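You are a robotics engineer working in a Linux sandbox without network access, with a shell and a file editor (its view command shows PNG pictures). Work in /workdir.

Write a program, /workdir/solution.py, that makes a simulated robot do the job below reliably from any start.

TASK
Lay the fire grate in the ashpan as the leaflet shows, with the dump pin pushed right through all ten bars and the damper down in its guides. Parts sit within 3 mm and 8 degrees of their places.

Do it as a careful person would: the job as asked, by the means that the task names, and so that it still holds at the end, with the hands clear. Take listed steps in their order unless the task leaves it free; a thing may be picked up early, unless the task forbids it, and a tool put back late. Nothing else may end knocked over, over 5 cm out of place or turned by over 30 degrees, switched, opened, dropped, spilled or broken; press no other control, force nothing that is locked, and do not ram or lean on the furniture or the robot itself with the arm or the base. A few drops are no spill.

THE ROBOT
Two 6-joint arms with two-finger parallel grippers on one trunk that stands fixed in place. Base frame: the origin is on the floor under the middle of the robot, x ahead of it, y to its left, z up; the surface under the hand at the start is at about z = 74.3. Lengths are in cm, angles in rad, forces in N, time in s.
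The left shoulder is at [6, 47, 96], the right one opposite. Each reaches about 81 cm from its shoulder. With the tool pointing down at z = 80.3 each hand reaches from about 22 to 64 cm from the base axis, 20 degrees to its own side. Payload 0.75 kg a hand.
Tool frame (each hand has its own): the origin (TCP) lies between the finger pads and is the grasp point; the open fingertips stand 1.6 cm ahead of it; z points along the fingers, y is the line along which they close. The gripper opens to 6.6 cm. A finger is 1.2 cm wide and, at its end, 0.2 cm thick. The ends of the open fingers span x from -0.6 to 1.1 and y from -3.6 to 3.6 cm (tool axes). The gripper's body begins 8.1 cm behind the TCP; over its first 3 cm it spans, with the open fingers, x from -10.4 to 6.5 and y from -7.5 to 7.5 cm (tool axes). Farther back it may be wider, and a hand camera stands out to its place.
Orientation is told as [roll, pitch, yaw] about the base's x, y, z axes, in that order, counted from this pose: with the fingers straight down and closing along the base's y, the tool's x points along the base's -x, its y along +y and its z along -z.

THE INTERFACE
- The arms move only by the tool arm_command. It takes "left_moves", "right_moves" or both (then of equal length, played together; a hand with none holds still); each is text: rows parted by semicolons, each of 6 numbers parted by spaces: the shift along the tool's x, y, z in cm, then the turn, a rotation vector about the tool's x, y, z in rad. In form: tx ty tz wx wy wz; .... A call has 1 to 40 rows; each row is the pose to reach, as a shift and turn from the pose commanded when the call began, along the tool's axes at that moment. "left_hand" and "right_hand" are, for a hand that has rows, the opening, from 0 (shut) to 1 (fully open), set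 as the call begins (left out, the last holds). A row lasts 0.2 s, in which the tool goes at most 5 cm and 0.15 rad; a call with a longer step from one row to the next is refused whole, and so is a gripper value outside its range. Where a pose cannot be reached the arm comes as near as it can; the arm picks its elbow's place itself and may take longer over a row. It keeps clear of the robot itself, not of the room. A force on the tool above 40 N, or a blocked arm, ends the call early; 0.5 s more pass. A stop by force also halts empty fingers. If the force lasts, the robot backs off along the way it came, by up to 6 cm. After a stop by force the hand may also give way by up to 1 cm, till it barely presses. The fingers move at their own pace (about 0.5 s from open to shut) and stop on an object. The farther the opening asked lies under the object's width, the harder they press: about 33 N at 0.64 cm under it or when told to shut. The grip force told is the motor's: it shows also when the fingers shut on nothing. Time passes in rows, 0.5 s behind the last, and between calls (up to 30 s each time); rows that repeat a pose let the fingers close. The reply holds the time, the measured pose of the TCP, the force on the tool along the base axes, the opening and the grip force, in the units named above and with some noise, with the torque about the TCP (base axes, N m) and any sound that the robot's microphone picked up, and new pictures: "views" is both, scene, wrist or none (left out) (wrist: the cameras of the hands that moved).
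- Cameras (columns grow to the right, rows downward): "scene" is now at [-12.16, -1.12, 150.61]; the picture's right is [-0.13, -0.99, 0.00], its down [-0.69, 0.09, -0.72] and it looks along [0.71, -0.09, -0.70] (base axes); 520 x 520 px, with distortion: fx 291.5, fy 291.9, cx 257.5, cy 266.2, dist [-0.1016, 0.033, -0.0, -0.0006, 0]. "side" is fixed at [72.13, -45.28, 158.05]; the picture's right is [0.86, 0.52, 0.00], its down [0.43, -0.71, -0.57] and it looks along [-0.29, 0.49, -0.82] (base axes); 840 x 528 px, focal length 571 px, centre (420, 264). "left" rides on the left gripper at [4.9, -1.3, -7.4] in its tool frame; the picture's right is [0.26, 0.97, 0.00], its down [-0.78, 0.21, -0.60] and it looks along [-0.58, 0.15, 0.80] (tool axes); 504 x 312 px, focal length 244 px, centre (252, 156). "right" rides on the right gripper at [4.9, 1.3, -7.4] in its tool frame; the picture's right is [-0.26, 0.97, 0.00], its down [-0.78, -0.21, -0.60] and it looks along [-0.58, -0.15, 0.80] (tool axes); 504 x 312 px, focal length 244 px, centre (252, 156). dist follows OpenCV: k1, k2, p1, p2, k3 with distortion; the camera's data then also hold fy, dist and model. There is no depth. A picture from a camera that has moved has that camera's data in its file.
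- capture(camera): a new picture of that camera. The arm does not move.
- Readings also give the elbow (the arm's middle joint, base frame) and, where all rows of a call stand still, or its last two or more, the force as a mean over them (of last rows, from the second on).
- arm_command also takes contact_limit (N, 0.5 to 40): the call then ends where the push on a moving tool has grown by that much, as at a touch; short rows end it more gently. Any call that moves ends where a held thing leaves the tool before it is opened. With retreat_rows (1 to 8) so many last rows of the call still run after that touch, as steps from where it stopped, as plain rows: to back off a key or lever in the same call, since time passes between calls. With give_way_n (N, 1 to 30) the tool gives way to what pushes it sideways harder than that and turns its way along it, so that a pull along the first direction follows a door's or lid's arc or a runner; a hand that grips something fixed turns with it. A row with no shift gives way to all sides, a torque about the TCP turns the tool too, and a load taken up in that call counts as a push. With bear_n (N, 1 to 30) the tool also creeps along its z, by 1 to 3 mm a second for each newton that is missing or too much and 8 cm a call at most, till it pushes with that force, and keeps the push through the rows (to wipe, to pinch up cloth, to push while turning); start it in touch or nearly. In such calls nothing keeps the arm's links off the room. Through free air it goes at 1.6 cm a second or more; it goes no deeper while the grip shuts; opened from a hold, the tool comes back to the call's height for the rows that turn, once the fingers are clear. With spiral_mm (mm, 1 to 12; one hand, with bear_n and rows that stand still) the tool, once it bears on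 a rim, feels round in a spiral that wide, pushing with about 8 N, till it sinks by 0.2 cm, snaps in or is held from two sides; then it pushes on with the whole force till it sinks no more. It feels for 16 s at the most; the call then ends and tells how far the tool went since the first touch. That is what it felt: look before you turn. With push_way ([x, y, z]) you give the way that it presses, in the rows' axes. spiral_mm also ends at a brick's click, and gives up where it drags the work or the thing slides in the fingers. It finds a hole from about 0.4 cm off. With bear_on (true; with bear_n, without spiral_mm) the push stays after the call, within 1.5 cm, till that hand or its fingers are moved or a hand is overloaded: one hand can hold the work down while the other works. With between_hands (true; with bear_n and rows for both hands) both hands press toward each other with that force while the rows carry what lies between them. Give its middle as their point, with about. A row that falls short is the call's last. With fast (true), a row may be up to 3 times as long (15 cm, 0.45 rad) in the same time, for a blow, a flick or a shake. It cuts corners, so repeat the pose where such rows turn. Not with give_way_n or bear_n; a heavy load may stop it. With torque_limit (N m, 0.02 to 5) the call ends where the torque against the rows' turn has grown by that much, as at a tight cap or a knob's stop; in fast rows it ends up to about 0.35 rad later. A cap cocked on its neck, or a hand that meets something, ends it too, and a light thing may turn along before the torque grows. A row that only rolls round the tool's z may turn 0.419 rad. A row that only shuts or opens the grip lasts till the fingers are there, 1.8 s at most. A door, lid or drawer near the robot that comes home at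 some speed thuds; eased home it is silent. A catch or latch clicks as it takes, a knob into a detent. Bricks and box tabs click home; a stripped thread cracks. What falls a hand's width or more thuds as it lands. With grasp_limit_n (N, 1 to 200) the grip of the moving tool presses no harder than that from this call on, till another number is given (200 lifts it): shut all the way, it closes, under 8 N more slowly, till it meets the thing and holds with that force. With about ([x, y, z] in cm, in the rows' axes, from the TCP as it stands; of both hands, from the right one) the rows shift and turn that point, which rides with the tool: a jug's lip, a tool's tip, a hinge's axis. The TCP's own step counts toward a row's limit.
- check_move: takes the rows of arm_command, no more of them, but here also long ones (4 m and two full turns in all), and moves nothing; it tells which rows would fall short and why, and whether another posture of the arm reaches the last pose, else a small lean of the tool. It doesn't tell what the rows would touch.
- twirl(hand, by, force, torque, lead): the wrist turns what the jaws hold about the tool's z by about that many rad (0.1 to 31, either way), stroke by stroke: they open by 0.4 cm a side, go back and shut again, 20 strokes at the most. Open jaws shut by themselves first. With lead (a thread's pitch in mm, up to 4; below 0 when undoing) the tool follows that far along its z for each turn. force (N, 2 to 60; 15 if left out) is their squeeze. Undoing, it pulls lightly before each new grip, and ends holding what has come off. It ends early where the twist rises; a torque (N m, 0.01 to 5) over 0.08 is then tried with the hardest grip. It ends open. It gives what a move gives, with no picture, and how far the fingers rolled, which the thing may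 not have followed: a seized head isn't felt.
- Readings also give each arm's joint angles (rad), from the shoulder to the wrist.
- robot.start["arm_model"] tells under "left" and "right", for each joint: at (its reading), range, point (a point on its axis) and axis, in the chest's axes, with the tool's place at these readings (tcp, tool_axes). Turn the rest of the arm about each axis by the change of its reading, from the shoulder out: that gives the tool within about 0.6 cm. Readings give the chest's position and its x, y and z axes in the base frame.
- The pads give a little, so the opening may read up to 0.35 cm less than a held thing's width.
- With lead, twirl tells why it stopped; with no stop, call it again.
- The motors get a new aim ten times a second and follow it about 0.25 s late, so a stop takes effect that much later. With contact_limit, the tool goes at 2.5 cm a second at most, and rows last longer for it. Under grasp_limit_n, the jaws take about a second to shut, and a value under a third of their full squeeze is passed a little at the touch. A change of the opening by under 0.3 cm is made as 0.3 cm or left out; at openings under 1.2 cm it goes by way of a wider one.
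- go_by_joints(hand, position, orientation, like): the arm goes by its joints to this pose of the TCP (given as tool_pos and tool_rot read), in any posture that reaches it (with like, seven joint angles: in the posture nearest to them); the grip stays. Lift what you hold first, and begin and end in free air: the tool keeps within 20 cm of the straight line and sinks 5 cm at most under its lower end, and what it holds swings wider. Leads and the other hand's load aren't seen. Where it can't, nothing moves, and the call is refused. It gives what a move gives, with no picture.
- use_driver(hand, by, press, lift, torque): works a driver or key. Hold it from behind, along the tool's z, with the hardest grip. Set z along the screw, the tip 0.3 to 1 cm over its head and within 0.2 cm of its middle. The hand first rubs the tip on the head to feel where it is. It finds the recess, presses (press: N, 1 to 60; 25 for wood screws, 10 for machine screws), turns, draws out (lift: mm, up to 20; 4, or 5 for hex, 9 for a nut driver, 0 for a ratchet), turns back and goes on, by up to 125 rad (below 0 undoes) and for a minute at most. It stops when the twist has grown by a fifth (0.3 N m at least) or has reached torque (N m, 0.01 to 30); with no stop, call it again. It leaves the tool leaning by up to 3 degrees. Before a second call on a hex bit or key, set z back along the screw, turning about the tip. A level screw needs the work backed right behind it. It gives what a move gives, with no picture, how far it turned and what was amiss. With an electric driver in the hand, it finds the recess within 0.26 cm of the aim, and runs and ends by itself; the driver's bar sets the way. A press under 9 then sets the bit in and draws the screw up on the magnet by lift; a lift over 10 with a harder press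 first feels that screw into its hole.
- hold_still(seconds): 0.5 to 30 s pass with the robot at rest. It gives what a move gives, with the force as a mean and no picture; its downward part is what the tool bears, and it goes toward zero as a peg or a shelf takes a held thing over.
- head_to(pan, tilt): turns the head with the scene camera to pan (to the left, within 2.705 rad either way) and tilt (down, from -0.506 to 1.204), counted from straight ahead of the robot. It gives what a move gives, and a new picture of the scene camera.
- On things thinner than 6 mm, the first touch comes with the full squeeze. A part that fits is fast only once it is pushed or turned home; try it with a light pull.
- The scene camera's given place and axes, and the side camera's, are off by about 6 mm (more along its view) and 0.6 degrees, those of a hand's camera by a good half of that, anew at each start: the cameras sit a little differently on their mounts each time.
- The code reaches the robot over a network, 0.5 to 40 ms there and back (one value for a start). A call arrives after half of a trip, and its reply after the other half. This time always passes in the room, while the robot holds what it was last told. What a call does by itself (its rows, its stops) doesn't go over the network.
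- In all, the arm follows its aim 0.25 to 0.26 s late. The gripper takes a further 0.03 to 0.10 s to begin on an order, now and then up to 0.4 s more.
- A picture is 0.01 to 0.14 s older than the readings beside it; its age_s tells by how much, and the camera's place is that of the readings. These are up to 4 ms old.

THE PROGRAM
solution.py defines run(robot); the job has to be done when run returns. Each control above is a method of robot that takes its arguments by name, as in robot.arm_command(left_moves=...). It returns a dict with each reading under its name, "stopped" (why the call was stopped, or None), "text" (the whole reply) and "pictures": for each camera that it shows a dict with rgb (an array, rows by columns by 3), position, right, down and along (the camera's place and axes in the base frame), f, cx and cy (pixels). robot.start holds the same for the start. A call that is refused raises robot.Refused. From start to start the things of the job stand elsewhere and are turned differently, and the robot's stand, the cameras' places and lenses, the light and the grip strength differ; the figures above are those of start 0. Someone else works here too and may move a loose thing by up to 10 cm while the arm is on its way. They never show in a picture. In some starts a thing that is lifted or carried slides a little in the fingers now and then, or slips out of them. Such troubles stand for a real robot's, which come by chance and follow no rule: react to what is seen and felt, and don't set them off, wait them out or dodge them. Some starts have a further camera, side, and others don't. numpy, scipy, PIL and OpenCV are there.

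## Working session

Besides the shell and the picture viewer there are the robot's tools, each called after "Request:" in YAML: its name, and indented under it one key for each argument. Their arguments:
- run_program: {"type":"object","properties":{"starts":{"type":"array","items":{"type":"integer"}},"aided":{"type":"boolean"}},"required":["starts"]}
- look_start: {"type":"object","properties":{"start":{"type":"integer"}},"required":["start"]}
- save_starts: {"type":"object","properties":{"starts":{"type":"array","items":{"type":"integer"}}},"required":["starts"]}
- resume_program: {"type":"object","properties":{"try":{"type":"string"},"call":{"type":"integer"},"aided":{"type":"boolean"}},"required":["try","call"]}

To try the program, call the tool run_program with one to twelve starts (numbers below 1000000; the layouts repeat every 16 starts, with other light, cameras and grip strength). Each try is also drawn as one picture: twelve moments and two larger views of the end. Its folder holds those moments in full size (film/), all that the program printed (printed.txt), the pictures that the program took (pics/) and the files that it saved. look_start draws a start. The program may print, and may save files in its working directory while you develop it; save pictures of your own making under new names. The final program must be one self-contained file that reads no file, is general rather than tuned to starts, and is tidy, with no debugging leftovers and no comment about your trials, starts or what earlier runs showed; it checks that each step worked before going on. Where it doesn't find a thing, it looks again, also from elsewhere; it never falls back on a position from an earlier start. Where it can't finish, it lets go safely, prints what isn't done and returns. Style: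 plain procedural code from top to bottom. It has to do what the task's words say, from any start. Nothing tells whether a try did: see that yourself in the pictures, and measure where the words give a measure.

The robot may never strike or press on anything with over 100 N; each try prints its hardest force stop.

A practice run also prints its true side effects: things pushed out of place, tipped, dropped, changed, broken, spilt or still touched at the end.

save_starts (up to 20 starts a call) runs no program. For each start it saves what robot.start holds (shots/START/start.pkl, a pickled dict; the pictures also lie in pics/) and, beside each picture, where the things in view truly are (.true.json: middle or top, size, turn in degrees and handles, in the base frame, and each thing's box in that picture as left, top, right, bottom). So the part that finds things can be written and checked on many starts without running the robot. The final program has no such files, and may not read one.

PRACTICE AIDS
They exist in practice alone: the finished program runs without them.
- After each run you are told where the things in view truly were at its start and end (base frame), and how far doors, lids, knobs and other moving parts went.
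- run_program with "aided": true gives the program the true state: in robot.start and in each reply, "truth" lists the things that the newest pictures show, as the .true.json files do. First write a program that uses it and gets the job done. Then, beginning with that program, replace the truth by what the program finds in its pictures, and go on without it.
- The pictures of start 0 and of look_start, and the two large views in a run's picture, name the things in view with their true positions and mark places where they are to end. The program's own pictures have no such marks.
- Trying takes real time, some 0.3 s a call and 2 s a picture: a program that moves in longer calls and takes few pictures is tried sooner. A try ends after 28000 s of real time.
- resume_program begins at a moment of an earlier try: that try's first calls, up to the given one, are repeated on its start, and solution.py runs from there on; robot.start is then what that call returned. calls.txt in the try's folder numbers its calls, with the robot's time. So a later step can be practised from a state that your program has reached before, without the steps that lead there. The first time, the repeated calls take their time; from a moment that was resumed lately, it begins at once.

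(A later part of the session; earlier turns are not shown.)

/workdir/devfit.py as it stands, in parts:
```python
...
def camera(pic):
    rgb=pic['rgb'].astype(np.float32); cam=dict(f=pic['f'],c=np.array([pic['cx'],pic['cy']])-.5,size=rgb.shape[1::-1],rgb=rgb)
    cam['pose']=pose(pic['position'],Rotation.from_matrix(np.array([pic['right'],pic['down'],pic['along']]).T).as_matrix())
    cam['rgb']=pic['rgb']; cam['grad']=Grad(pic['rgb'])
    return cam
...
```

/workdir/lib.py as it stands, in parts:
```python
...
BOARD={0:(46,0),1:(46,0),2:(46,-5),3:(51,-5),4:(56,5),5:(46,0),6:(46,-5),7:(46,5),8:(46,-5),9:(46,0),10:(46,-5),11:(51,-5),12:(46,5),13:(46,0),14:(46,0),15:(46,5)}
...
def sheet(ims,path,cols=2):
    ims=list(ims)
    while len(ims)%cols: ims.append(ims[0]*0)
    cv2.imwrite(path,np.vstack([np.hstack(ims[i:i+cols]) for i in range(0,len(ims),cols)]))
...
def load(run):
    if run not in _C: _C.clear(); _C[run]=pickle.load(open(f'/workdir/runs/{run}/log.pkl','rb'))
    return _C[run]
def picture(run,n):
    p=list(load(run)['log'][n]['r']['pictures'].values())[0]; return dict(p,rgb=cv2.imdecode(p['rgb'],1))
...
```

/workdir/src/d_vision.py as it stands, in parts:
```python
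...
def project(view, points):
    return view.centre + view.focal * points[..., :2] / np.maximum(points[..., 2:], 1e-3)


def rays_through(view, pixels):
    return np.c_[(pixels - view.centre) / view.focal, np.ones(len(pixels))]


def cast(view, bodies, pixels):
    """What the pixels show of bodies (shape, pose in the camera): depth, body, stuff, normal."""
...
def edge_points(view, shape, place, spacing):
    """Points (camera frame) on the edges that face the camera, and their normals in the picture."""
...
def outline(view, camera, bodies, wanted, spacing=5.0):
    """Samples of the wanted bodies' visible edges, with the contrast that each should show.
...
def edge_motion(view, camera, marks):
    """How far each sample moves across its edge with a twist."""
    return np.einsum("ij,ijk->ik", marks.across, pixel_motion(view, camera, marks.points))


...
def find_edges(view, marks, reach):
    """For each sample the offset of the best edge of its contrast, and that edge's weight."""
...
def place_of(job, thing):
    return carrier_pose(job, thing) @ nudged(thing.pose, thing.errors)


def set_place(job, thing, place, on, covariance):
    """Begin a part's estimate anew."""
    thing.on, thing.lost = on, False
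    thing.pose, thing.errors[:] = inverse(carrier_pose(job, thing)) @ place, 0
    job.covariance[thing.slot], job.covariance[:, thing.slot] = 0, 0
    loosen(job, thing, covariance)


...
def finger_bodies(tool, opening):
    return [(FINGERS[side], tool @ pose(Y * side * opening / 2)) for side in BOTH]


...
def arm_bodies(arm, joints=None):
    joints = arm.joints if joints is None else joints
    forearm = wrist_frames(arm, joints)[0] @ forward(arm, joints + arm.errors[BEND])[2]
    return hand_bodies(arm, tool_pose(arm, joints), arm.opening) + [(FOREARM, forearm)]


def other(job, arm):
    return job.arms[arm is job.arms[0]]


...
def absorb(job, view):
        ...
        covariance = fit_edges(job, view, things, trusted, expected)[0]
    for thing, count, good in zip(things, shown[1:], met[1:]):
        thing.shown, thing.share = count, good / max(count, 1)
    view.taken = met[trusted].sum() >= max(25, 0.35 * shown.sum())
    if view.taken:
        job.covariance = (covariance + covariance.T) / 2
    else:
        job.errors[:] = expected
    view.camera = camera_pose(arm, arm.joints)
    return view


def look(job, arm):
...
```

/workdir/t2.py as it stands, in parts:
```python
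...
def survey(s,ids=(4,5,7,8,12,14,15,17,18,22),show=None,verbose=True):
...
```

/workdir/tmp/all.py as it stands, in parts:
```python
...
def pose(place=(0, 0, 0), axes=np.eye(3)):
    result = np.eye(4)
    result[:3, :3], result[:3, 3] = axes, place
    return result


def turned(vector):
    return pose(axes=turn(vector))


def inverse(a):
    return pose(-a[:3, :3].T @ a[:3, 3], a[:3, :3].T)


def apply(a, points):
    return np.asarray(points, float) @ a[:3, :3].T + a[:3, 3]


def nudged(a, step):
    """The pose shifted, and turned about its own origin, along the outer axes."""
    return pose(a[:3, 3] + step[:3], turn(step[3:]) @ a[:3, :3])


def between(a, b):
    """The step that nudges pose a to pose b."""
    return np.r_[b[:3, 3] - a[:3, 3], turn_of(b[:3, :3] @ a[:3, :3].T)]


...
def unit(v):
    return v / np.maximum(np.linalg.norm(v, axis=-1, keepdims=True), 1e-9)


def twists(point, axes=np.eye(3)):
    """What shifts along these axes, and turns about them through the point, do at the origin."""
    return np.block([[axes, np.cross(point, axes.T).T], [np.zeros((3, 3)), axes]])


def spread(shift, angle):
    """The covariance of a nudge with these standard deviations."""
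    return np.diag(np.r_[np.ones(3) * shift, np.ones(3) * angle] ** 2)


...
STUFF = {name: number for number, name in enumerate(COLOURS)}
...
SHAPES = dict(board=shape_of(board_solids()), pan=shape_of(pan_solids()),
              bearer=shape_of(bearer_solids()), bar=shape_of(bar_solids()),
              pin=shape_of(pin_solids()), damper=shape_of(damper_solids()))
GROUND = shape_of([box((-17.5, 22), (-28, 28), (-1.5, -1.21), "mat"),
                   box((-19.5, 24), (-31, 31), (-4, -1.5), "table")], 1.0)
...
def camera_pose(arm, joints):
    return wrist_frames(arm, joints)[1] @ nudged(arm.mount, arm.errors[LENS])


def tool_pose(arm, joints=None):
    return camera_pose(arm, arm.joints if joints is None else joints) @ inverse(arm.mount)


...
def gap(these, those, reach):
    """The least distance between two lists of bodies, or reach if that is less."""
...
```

View /workdir/tmp/m.png

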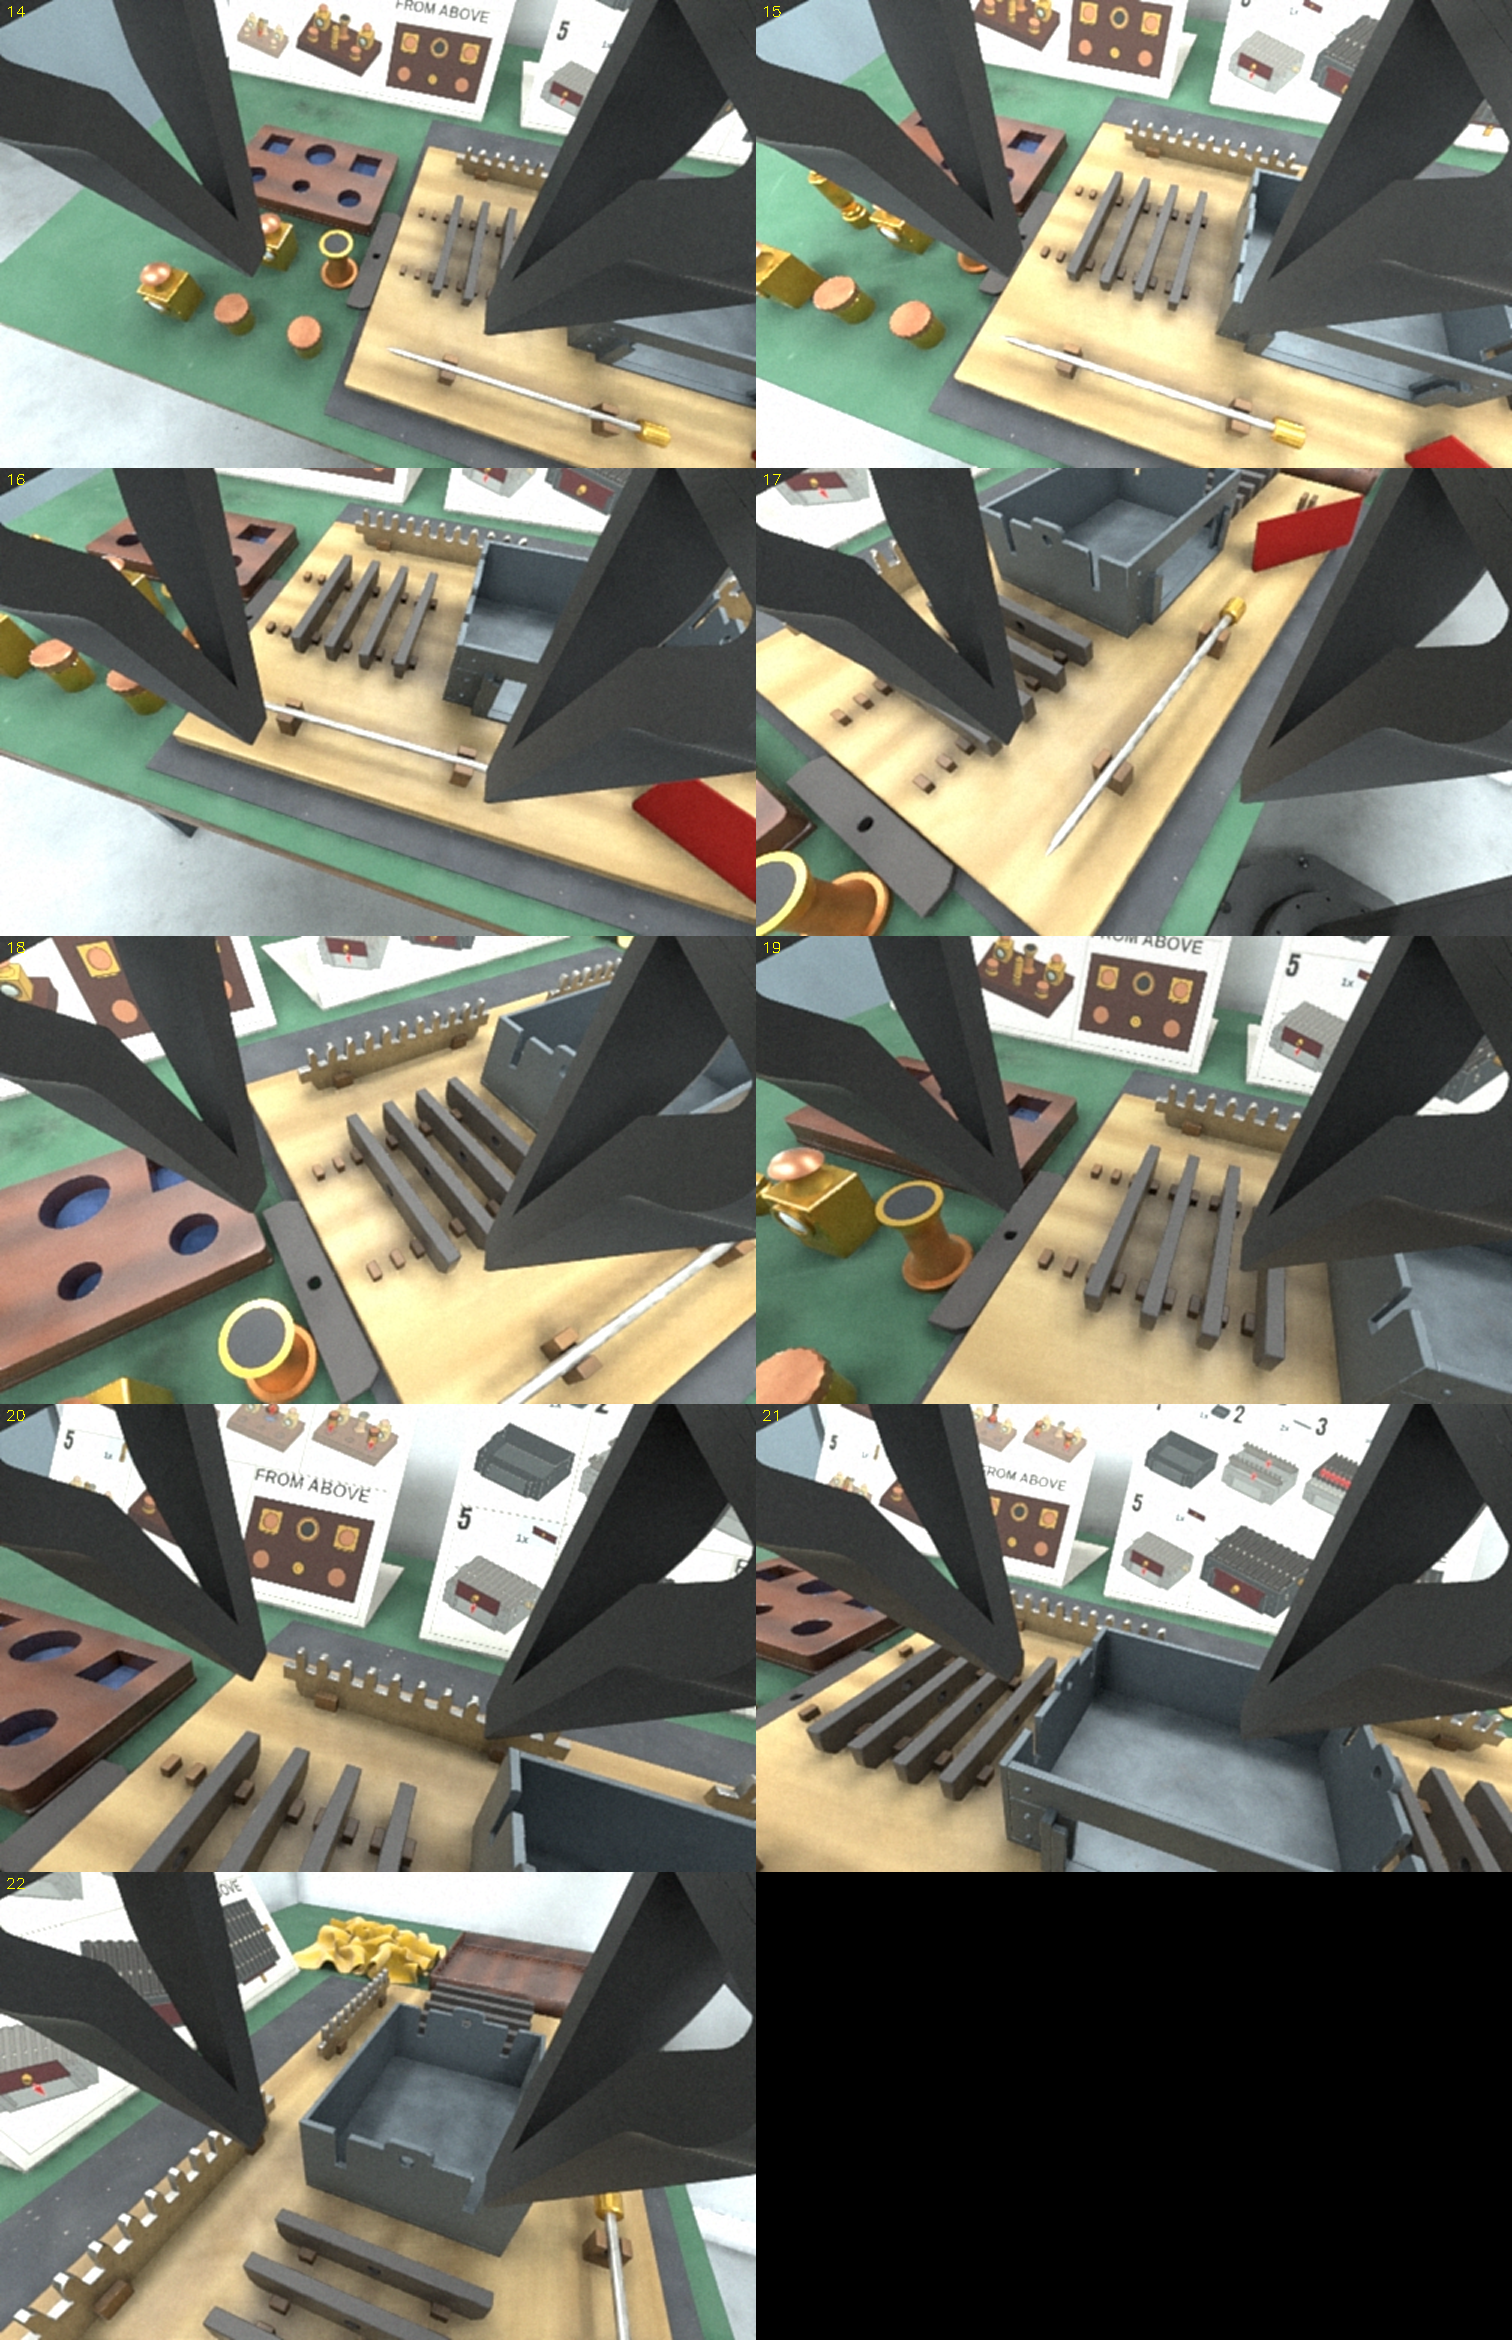

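```bash
cd /workdir && cat > src/fb_find.py <<'E'
# ---------------------------------------------------------------- finding a part anew

WAYS = 12  # the directions that lines in a picture are sorted into
FLIPS = [turned(axis * np.pi) for axis in (0 * X, X, Y, Z)]


def way_of(run):
    return np.arctan2(run[..., 1], run[..., 0]) * (WAYS / np.pi)


def pixel_index(view, pixels):
    """The rows and columns of these pixels, and which of them lie in the picture."""
    whole = np.clip(pixels + 0.5, 0, view.size - 1).astype(int)
    return whole[..., 1], whole[..., 0], ((pixels > 1) & (pixels < view.size - 2)).all(-1)


def line_distances(view, pixels, runs):
    """For each direction, every pixel's distance from those of the points that run that way."""
    maps = np.full((WAYS, *view.size[::-1]), 255, np.uint8)
    rows, columns, _ = pixel_index(view, pixels)
    for step in (0, 1):
        maps[np.floor(way_of(runs) + step).astype(int) % WAYS, rows, columns] = 0
    return np.array([cv2.distanceTransform(one, cv2.DIST_L2, 5) for one in maps]).clip(0, 30)


def find_novel_lines(view, known):
    """Note in the view how deep the known bodies lie, and the lines that they don't explain."""
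    bodies = [(shape, inverse(view.camera) @ place) for shape, place in known + view.robot]
    grid = np.mgrid[1:view.size[1]:3, 1:view.size[0]:3][::-1].transpose(1, 2, 0)
    depth, _, stuff, _ = cast(view, bodies, grid.reshape(-1, 2))
    depth = np.where(stuff == STUFF["robot"], depth - 1, depth).reshape(grid.shape[:2])
    view.depth = cv2.resize(depth, tuple(view.size), interpolation=cv2.INTER_NEAREST)
    points, across = map(np.vstack, zip(*(edge_points(view, *body, 2.0) for body in bodies)))
    shown = cast(view, bodies, project(view, points))[0] > points[:, 2] - 0.3
    view.explained = line_distances(view, project(view, points[shown]), across[shown, ::-1] * (1, -1)) < 2
    tones = np.uint8(np.sqrt(view.rgb / 255) * 255)
    found = [cv2.createLineSegmentDetector(cv2.LSD_REFINE_STD, 0.8, 0.6, 1.3).detect(tone)[0]
             for tone in cv2.split(tones)]
    view.lines, pixels, runs = [], [np.zeros((1, 2))], [np.ones((1, 2))]
    for start, end in np.vstack([lines.reshape(-1, 2, 2) for lines in found if lines is not None]):
        along = np.linspace(start, end, int(np.linalg.norm(end - start)) + 2)
        rows, columns, _ = pixel_index(view, along)
        novel = ~view.explained[int(np.round(way_of(end - start))) % WAYS, rows, columns]
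        pixels.append(along[novel])
        runs.append(np.tile(end - start, (novel.sum(), 1)))
        if novel.sum() > 18:
            view.lines.append(along[novel][[0, -1]])
    view.novel = np.uint8(8 * line_distances(view, np.vstack(pixels), np.vstack(runs)))


def line_evidence(view, points, runs, blur):
    """What the view says for (up to 0.6) or against (down to -0.4) edges through these points."""
    points, runs = (points - view.camera[:3, 3]) @ view.camera[:3, :3], runs @ view.camera[:3, :3]
    rows, columns, inside = pixel_index(view, project(view, points))
    ways = np.round(way_of(runs * points[..., 2:] - points * runs[..., 2:])).astype(int) % WAYS
    nearness = np.exp(-0.5 * (view.novel[ways, rows, columns] / np.float32(8 * blur)) ** 2)
    in_sight = inside & (points[..., 2] < view.depth[rows, columns] + 0.6)
    return np.where(view.explained[ways, rows, columns], 0.0, nearness - 0.4) * in_sight


def lines_in_space(views, centre, radius, heights, longest):
    """Lift the pictures' novel lines to the heights at which the other pictures show them too."""
    levels = np.arange(*heights, 0.3)
    first, second = np.indices((len(levels),) * 2).reshape(2, -1)
    found = []
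    for view in views:
        for line in view.lines:
            rays, eye = rays_through(view, line) @ view.camera[:3, :3].T, view.camera[:3, 3]
            ends = eye + rays[:, None] * ((levels - eye[2]) / np.minimum(rays[:, 2:], -0.01))[..., None]
            starts, runs = ends[0, first], ends[1, second] - ends[0, first]
            length = np.linalg.norm(runs, axis=1)
            fits = (np.linalg.norm((starts + runs / 2 - centre)[:, :2], axis=1) < radius) & (
                length < longest + 1.5) & (length > 1.8)
            if fits.any():
                starts, runs = starts[fits], runs[fits]
                points = starts[:, None] + runs[:, None] * np.linspace(0.05, 0.95, 8)[:, None]
                score = sum(line_evidence(v, points, runs[:, None], 1.5).mean(1) for v in views)
                best = (score - 0.3 * np.abs(runs[:, 2]) / length[fits]).argmax()
                found.append((score[best] * length[fits][best], starts[best], runs[best]))
    kept = []
    for _, start, run in sorted(found, key=lambda line: -line[0]):
        if len(kept) < 40 and all(np.linalg.norm(np.cross([start - a, start + run - a], unit(b))) > 0.4
                                  or abs((start + run / 2 - a - b / 2) @ unit(b)) > 3 for a, b in kept):
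            kept.append((start, run))
    return kept


def edge_samples(shape, count=110):
    """Points along a shape's outer edges, and beyond the ends of its longest, where none may run."""
    starts, runs = shape.edges[:, 0], shape.edges[:, 1] - shape.edges[:, 0]
    lengths = np.linalg.norm(runs, axis=1)
    along = (np.arange(count) + 0.5) / count * lengths.sum()
    edge = np.searchsorted(np.cumsum(lengths), along)
    share = (np.cumsum(lengths)[edge] - along) / lengths[edge]
    long = np.nonzero(lengths > 0.7 * lengths.max())[0]
    long = long[::1 + len(long) // 8]
    beyond = np.r_[-1.5 / lengths[long], 1 + 1.5 / lengths[long]]
    edge, share = np.r_[edge, long, long], np.r_[share, beyond]
    points = starts[edge] + runs[edge] * share[:, None]
    depth = (shape.planes[..., :3] @ points.T + shape.planes[..., 3:]).max(1)
    keep = (depth < 0.01).sum(0) < 2
    weight = np.r_[np.full(count, lengths.sum() / count), np.full(len(beyond), -1.5)]
    return Record(points=points[keep], runs=runs[edge][keep], normals=shape.edges[edge][keep, 2:],
                  weight=weight[keep], long=shape.edges[long, :2])


def line_score(views, samples, places, blur):
    """How well the novel lines bear out each of these poses."""
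    axes, origins = np.float32(places[:, :3, :3]).transpose(0, 2, 1), np.float32(places[:, None, :3, 3])
    points, runs = np.float32(samples.points) @ axes + origins, np.float32(samples.runs) @ axes
    sharp = (samples.normals[:, 0] * samples.normals[:, 1]).sum(1) < 0.4
    score = 0
    for view in views:
        eyes = (axes @ (view.camera[:3, 3] - origins[:, 0])[..., None])[..., 0]
        one, two = (eyes @ normals.T > (normals * samples.points).sum(1)
                    for normals in samples.normals.transpose(1, 0, 2))
        evidence = line_evidence(view, points, runs, blur)
        evidence = np.where(samples.weight < 0, evidence.clip(0), evidence)
        score = score + (evidence * ((one ^ two) + 0.5 * (one & two & sharp))) @ samples.weight
    return score


def frame_along(start, run):
    across = unit(np.cross(run, (0.3, 0.2, 1)))
    return pose(start, np.c_[unit(run), across, np.cross(unit(run), across)])


def likely_poses(job, views, shape, lines):
    """For each line in space the pose that best lays one of the shape's long edges along it."""
    samples, found = edge_samples(shape), []
    rolls = np.array([turned(X * angle) for angle in np.arange(20) * np.pi / 10])
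    for start, run in lines:
        places = np.vstack([
            frame_along(start + run * share, run) @ rolls @ inverse(frame_along(a + (b - a) * share, b - a))
            for edge in samples.long for a, b in (edge, edge[::-1]) for share in (0, 0.5, 1)])
        for blur, size in ((3, 1), (3, 0.7), (2, 0.5), (2, 0.3), (1.5, 0.2), (1.5, 0)):
            score = line_score(views, samples, places, blur)
            parents = np.repeat(places[np.argsort(-score)[:8]], 25, 0)
            steps = job.dice.normal(size=(200, 2, 3)) * size
            steps = steps * [[0.15], [0.03]] + steps[..., :1] * unit(run) * [[0.7], [0.15]]
            steps[::25] = 0
            places = parents.copy()
            places[:, :3, :3] = Rotation.from_rotvec(steps[:, 1]).as_matrix() @ parents[:, :3, :3]
            places[:, :3, 3] += steps[:, 0]
        found.append((score.max(), places[0]))
    kept = []
    for _, place in sorted(found, key=lambda pair: -pair[0]):
        if len(kept) < 6 and all(min(np.linalg.norm(between(place @ flip, one) * (1, 1, 1, 3, 3, 3))
                                     for flip in FLIPS) > 1 for one in kept):
            kept.append(place)
    return kept


def fit_alone(views, shape, place, known):
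    """Lay a part's outline on the pictures' edges. Gives its pose, a score and the share met."""
    for reach in (5, 3, 2, 2):
        firmness, pull, score, shown, met = np.linalg.inv(spread(0.4, 0.08)), 0, 0, 0, 0
        for view in views:
            marks = outline(view, view.camera, [(shape, place)] + known + view.robot, [0], 3.0)
            if len(marks.pixels):
                offset, found = find_edges(view, marks, reach)
                effect = edge_motion(view, view.camera, marks) @ twists(place[:3, 3])
                weight = 0.3 * found / (1 + (3 * offset / reach) ** 2)
                firmness = firmness + effect.T @ (effect * weight[:, None])
                pull = pull + effect.T @ (weight * offset)
                rows, columns, _ = pixel_index(view, marks.pixels)
                ways = np.round(way_of(marks.across) + WAYS / 2).astype(int) % WAYS
                fit = (found > 0) * (0.6 + found) / 1.3 * np.exp(-0.5 * (offset / 1.0) ** 2) - 0.45
                score += np.where(view.explained[ways, rows, columns], fit.clip(None, 0), fit).sum()
                shown, met = shown + len(fit), met + ((found > 0) & (np.abs(offset) < 1.3)).sum()
        place = nudged(place, np.linalg.solve(firmness, pull + np.zeros(6)))
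    return Record(place=place, score=score, share=met / max(shown, 1))


def best_pose(job, views, thing, centre, radius, heights, guesses=()):
    """The part's likeliest pose near the centre, as these pictures show it, or None."""
    known = [(SHAPES["board"], np.eye(4)), (GROUND, np.eye(4))] + [
        (t.shape, place_of(job, t)) for t in job.things if t is not thing and not t.lost]
    for view in views:
        find_novel_lines(view, known)
    lines = lines_in_space(views, centre, radius, heights, 2 * thing.shape.half.max())
    fits = [fit_alone(views, thing.shape, place, known)
            for place in [*guesses, *likely_poses(job, views, thing.shape, lines)]]
    fits = sorted(fits, key=lambda fit: -fit.score)
    fits += [fit_alone(views, thing.shape, fit.place @ flip, known) for fit in fits[:2] for flip in FLIPS[1:]]
    for fit in fits:
        fit.gap = gap([(thing.shape, fit.place)], known, 1.0)
    return fits


E
python - <<'E'
import re
p='/workdir/src/d_vision.py'; s=open(p).read()
s=s.replace('''    view.camera = camera_pose(arm, arm.joints)
    return view
''','''    view.camera = camera_pose(arm, arm.joints)
    view.robot = finger_bodies(tool_pose(arm), arm.opening) + arm_bodies(other(job, arm))
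    return view
''')
open(p,'w').write(s)
E
cat > tf.py <<'E'
from lib import *
import t2,json
def draw(view,shape,place,known,scale=1.5):
    im=cv2.resize(view.rgb[...,::-1],None,fx=scale,fy=scale,interpolation=cv2.INTER_CUBIC)
    for a,b in view.lines: cv2.line(im,tuple(np.int32((a+.5)*scale)),tuple(np.int32((b+.5)*scale)),(255,128,0),1)
    m=outline(view,view.camera,[(shape,place)]+known+view.robot,[0],3.0)
    for p in m.pixels: cv2.circle(im,tuple(int(round(v)) for v in ((p+0.5)*scale-0.5)*4),4,(0,255,0),-1,cv2.LINE_AA,2)
    return np.ascontiguousarray(im[::-1,::-1])
if __name__=='__main__':
  for s in map(int,sys.argv[1:]):
    job,V,L=t2.survey(s,verbose=False)
    T=json.load(open(f'shots/{s}/pics/000_scene.true.json')); T=T if isinstance(T,list) else T['things']
    cases={0:[14],1:[14],2:[14],3:[14,12],4:[14],6:[14],7:[14],9:[14],11:[14],8:[7,14],14:[3],29:[1,13,5]}[s]
    for k in cases: job.things[k].lost=True
    for k in cases:
        th=job.things[k]; c=place_of(job,th)[:3,3]
        views=[v for v in V if v.arm.side==(1 if c[1]<0 else -1)]
        t0=time.time(); fits=best_pose(job,views,th,c,16,(-2,8))
        name={'bar':'fire bar','bearer':'notched bearer','pin':'dump pin','damper':'damper'}[th.kind]
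        print('start',s,th.name,round(time.time()-t0,1),'s',[len(v.lines) for v in views])
        fits.sort(key=lambda f:-f.score)
        for f in fits[:5]:
            m=apply(f.place,th.shape.middle); tr=min([t for t in T if t['name']==name],key=lambda t:np.linalg.norm(np.array(t['centre'])-(*BOARD[s%16],75.5)-m))
            print('   %.0f %.2f gap %.2f'%(f.score,f.share,f.gap),m.round(1),'err',(np.array(tr['centre'])-(*BOARD[s%16],75.5)-m).round(1),'tilt',round(np.degrees(np.arccos(f.place[2,2]))),tr['tilt'])
        known=[(SHAPES["board"], np.eye(4)), (GROUND, np.eye(4))]+[(t.shape, place_of(job, t)) for t in job.things if not t.lost]
        sheet([draw(v,th.shape,fits[0].place,known) for v in views],f'tmp/f{s}_{k}.png',2)
        set_place(job,th,fits[0].place,None,spread(.1,.01))
E
python tf.py 0 3
```

```text
start 0 damper 14 6.4 s [261, 249, 207, 244, 271]
   133 0.80 gap 0.05 [-13.1 -10.9   2. ] err [-0.   0.  -0.1] tilt 13 13
   89 0.72 gap -0.27 [-13.1 -10.9   2. ] err [-0.   0.  -0.1] tilt 166 13
   82 0.70 gap 0.03 [-14.7  -9.7   2.5] err [ 1.6 -1.2 -0.6] tilt 13 13
   75 0.68 gap 0.06 [-14.7  -9.7   2.5] err [ 1.6 -1.2 -0.6] tilt 166 13
   2 0.68 gap -1.23 [-15.5  -8.1  -2.2] err [ 2.4 -2.8  4.1] tilt 109 13
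start 3 damper 14 6.3 s [237, 201, 142, 180, 229]
   174 0.89 gap -0.07 [-13.  -10.5   1.9] err [ 0.   0.1 -0. ] tilt 13 13
   134 0.83 gap -0.25 [-13.  -10.4   2. ] err [-0.  -0.  -0.1] tilt 167 13
   110 0.76 gap -0.05 [-14.8  -9.4   2.4] err [ 1.8 -1.  -0.5] tilt 13 13
   109 0.78 gap -0.08 [-14.8  -9.4   2.4] err [ 1.8 -1.  -0.5] tilt 167 13
   -12 0.56 gap -1.18 [-10.4 -30.6  -0.3] err [-2.6 20.2  2.2] tilt 174 13
start 3 bar 12 6.2 s [220, 229, 217, 219, 194]
   107 0.97 gap -0.15 [-2.6 28.3 -0.9] err [-0.1  0.1  0. ] tilt 102 99
   107 0.98 gap -0.15 [-2.6 28.3 -0.9] err [-0.1  0.1  0. ] tilt 101 99
   90 0.99 gap -0.34 [-2.5 28.4 -1.1] err [-0.2  0.   0.2] tilt 94 99
   75 0.84 gap 0.03 [-2.7 28.4 -0.8] err [-0.   0.  -0.1] tilt 83 99
   75 0.84 gap 0.03 [-2.7 28.4 -0.8] err [-0.   0.  -0.1] tilt 83 99
```

```bash
cd /workdir && python tf.py 1 2 4 6 7 9 11 8 14 29 2>&1 | awk '/^start/{n=0} {n++; if(n<=4) print}'
```

```text
start 1 damper 14 6.0 s [267, 232, 187, 216, 248]
   194 0.87 gap -0.06 [-15.2 -11.3   0.5] err [ 0. -0.  0.] tilt 21 22
   166 0.83 gap -0.56 [-15.2 -11.3   0.5] err [ 0. -0.  0.] tilt 159 22
   157 0.80 gap -0.06 [-17.2 -11.4   1.3] err [ 2.   0.1 -0.8] tilt 22 22
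start 2 damper 14 6.2 s [290, 235, 213, 209, 288]
   83 0.93 gap 0.61 [-19.8 -14.4   1.4] err [ 1.7 -0.  -1.2] tilt 110 111
   82 0.91 gap 0.13 [-18.2 -14.4   0.1] err [0.1 0.  0.1] tilt 110 111
   72 0.87 gap 0.58 [-19.8 -14.4   1.4] err [ 1.7 -0.  -1.2] tilt 69 111
start 4 damper 14 5.2 s [313, 254, 205, 198]
   5 1.00 gap -1.21 [-14.1 -20.5  -2.7] err [-4.4 12.9  2.3] tilt 83 73
   0 0.00 gap -1.24 [-14.1 -20.5  -2.7] err [-4.4 12.9  2.3] tilt 97 73
   -6 0.74 gap -0.62 [-13.7 -20.2  -0.4] err [-4.8 12.6 -0. ] tilt 99 73
start 6 damper 14 6.0 s [274, 214, 224, 230, 267]
   131 0.84 gap 0.02 [-15.4 -10.3   0.7] err [ 0. -0. -0.] tilt 39 39
   121 0.83 gap -0.56 [-15.4 -10.3   0.7] err [ 0. -0. -0.] tilt 141 39
   121 0.80 gap -0.00 [-17.  -10.9   2. ] err [ 1.6  0.6 -1.3] tilt 38 39
start 7 damper 14 5.9 s [283, 229, 222, 224, 314]
   140 0.86 gap -0.05 [-13.6  -8.2   0.8] err [-0.   0.1 -0. ] tilt 46 47
   121 0.83 gap -0.60 [-13.6  -8.2   0.9] err [-0.   0.1 -0.1] tilt 134 47
   106 0.76 gap -0.05 [-14.8  -7.4   2.4] err [ 1.2 -0.7 -1.6] tilt 46 47
start 9 damper 14 5.9 s [248, 217, 176, 180, 233]
   125 0.94 gap -0.23 [-17.  -11.4  -0.2] err [ 0.1 -0.   0.1] tilt 68 69
   118 0.90 gap -0.26 [-17.  -11.4  -0.2] err [ 0.1 -0.   0.1] tilt 113 69
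   101 0.79 gap -0.22 [-16.4 -11.8   1.8] err [-0.5  0.4 -1.9] tilt 68 69
start 11 damper 14 5.7 s [249, 222, 184, 202, 216]
   189 0.94 gap -0.20 [-16.2  -7.5  -0.2] err [ 0.1 -0.   0.1] tilt 69 69
   174 0.91 gap -0.58 [-16.2  -7.5  -0.2] err [ 0.1 -0.   0.1] tilt 111 69
   166 0.84 gap -0.20 [-15.5  -7.3   1.8] err [-0.6 -0.2 -1.9] tilt 68 69
start 8 bar 7 5.7 s [272, 253, 189, 226, 249]
   50 0.76 gap -1.24 [ -2.8 -29.9  -1.4] err [2.8 8.4 2.6] tilt 174 0
   50 0.76 gap -1.24 [ -3.  -29.9  -1.2] err [3.  8.4 2.4] tilt 175 0
   49 0.89 gap -0.14 [  6.8 -26.2   1.1] err [-0.   0.   0.1] tilt 0 0
start 8 damper 14 5.8 s [271, 253, 187, 223, 249]
   168 0.90 gap -0.06 [-12.6 -15.    2.2] err [0. 0. 0.] tilt 3 2
   147 0.86 gap -0.06 [-10.5 -15.1   2.3] err [-2.1  0.1 -0.1] tilt 3 2
   130 0.83 gap -0.07 [-10.5 -15.1   2.3] err [-2.1  0.1 -0.1] tilt 177 2
start 14 bar 3 5.8 s [246, 240, 188, 208, 267]
   144 0.98 gap -0.03 [ -2.8 -11.2   1.2] err [-0.  0. -0.] tilt 0 0
   141 0.98 gap -0.04 [ -2.8 -11.2   1.2] err [-0.  0. -0.] tilt 0 0
   38 0.60 gap 0.03 [ -2.8 -11.2   1.3] err [-0.  -0.  -0.1] tilt 174 0
start 29 bearer 1 5.0 s [280, 247, 192, 218, 248]
   31 0.75 gap 0.73 [ 27.3 -17.6  -2.6] err [-14.8   4.1   4.5] tilt 126 0
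   30 0.70 gap 1.00 [ 27.3 -12.9  -2.8] err [-14.8  -0.6   4.7] tilt 126 0
   30 0.74 gap 1.00 [ 27.8 -13.   -3.1] err [-15.3  -0.5   5. ] tilt 127 0
start 29 pin 13 7.6 s [268, 299, 224, 287, 285]
   168 0.95 gap 0.09 [-12.6  13.6   1.9] err [-0.  -0.1 -0.2] tilt 146 90
   167 0.96 gap 0.08 [-12.6  13.6   1.9] err [-0.  -0.1 -0.2] tilt 176 90
   167 0.95 gap 0.08 [-12.6  13.6   1.9] err [ 0.  -0.1 -0.2] tilt 31 90
start 29 bar 5 5.5 s [273, 244, 188, 213, 246]
   81 0.94 gap -0.09 [  0.  -18.6   1.2] err [-0. -0.  0.] tilt 1 0
   80 0.94 gap -0.09 [  0.  -18.6   1.2] err [-0. -0.  0.] tilt 1 0
   26 0.64 gap -0.31 [ -3.2 -29.8  -0. ] err [3.2 5.4 1.2] tilt 170 0
```

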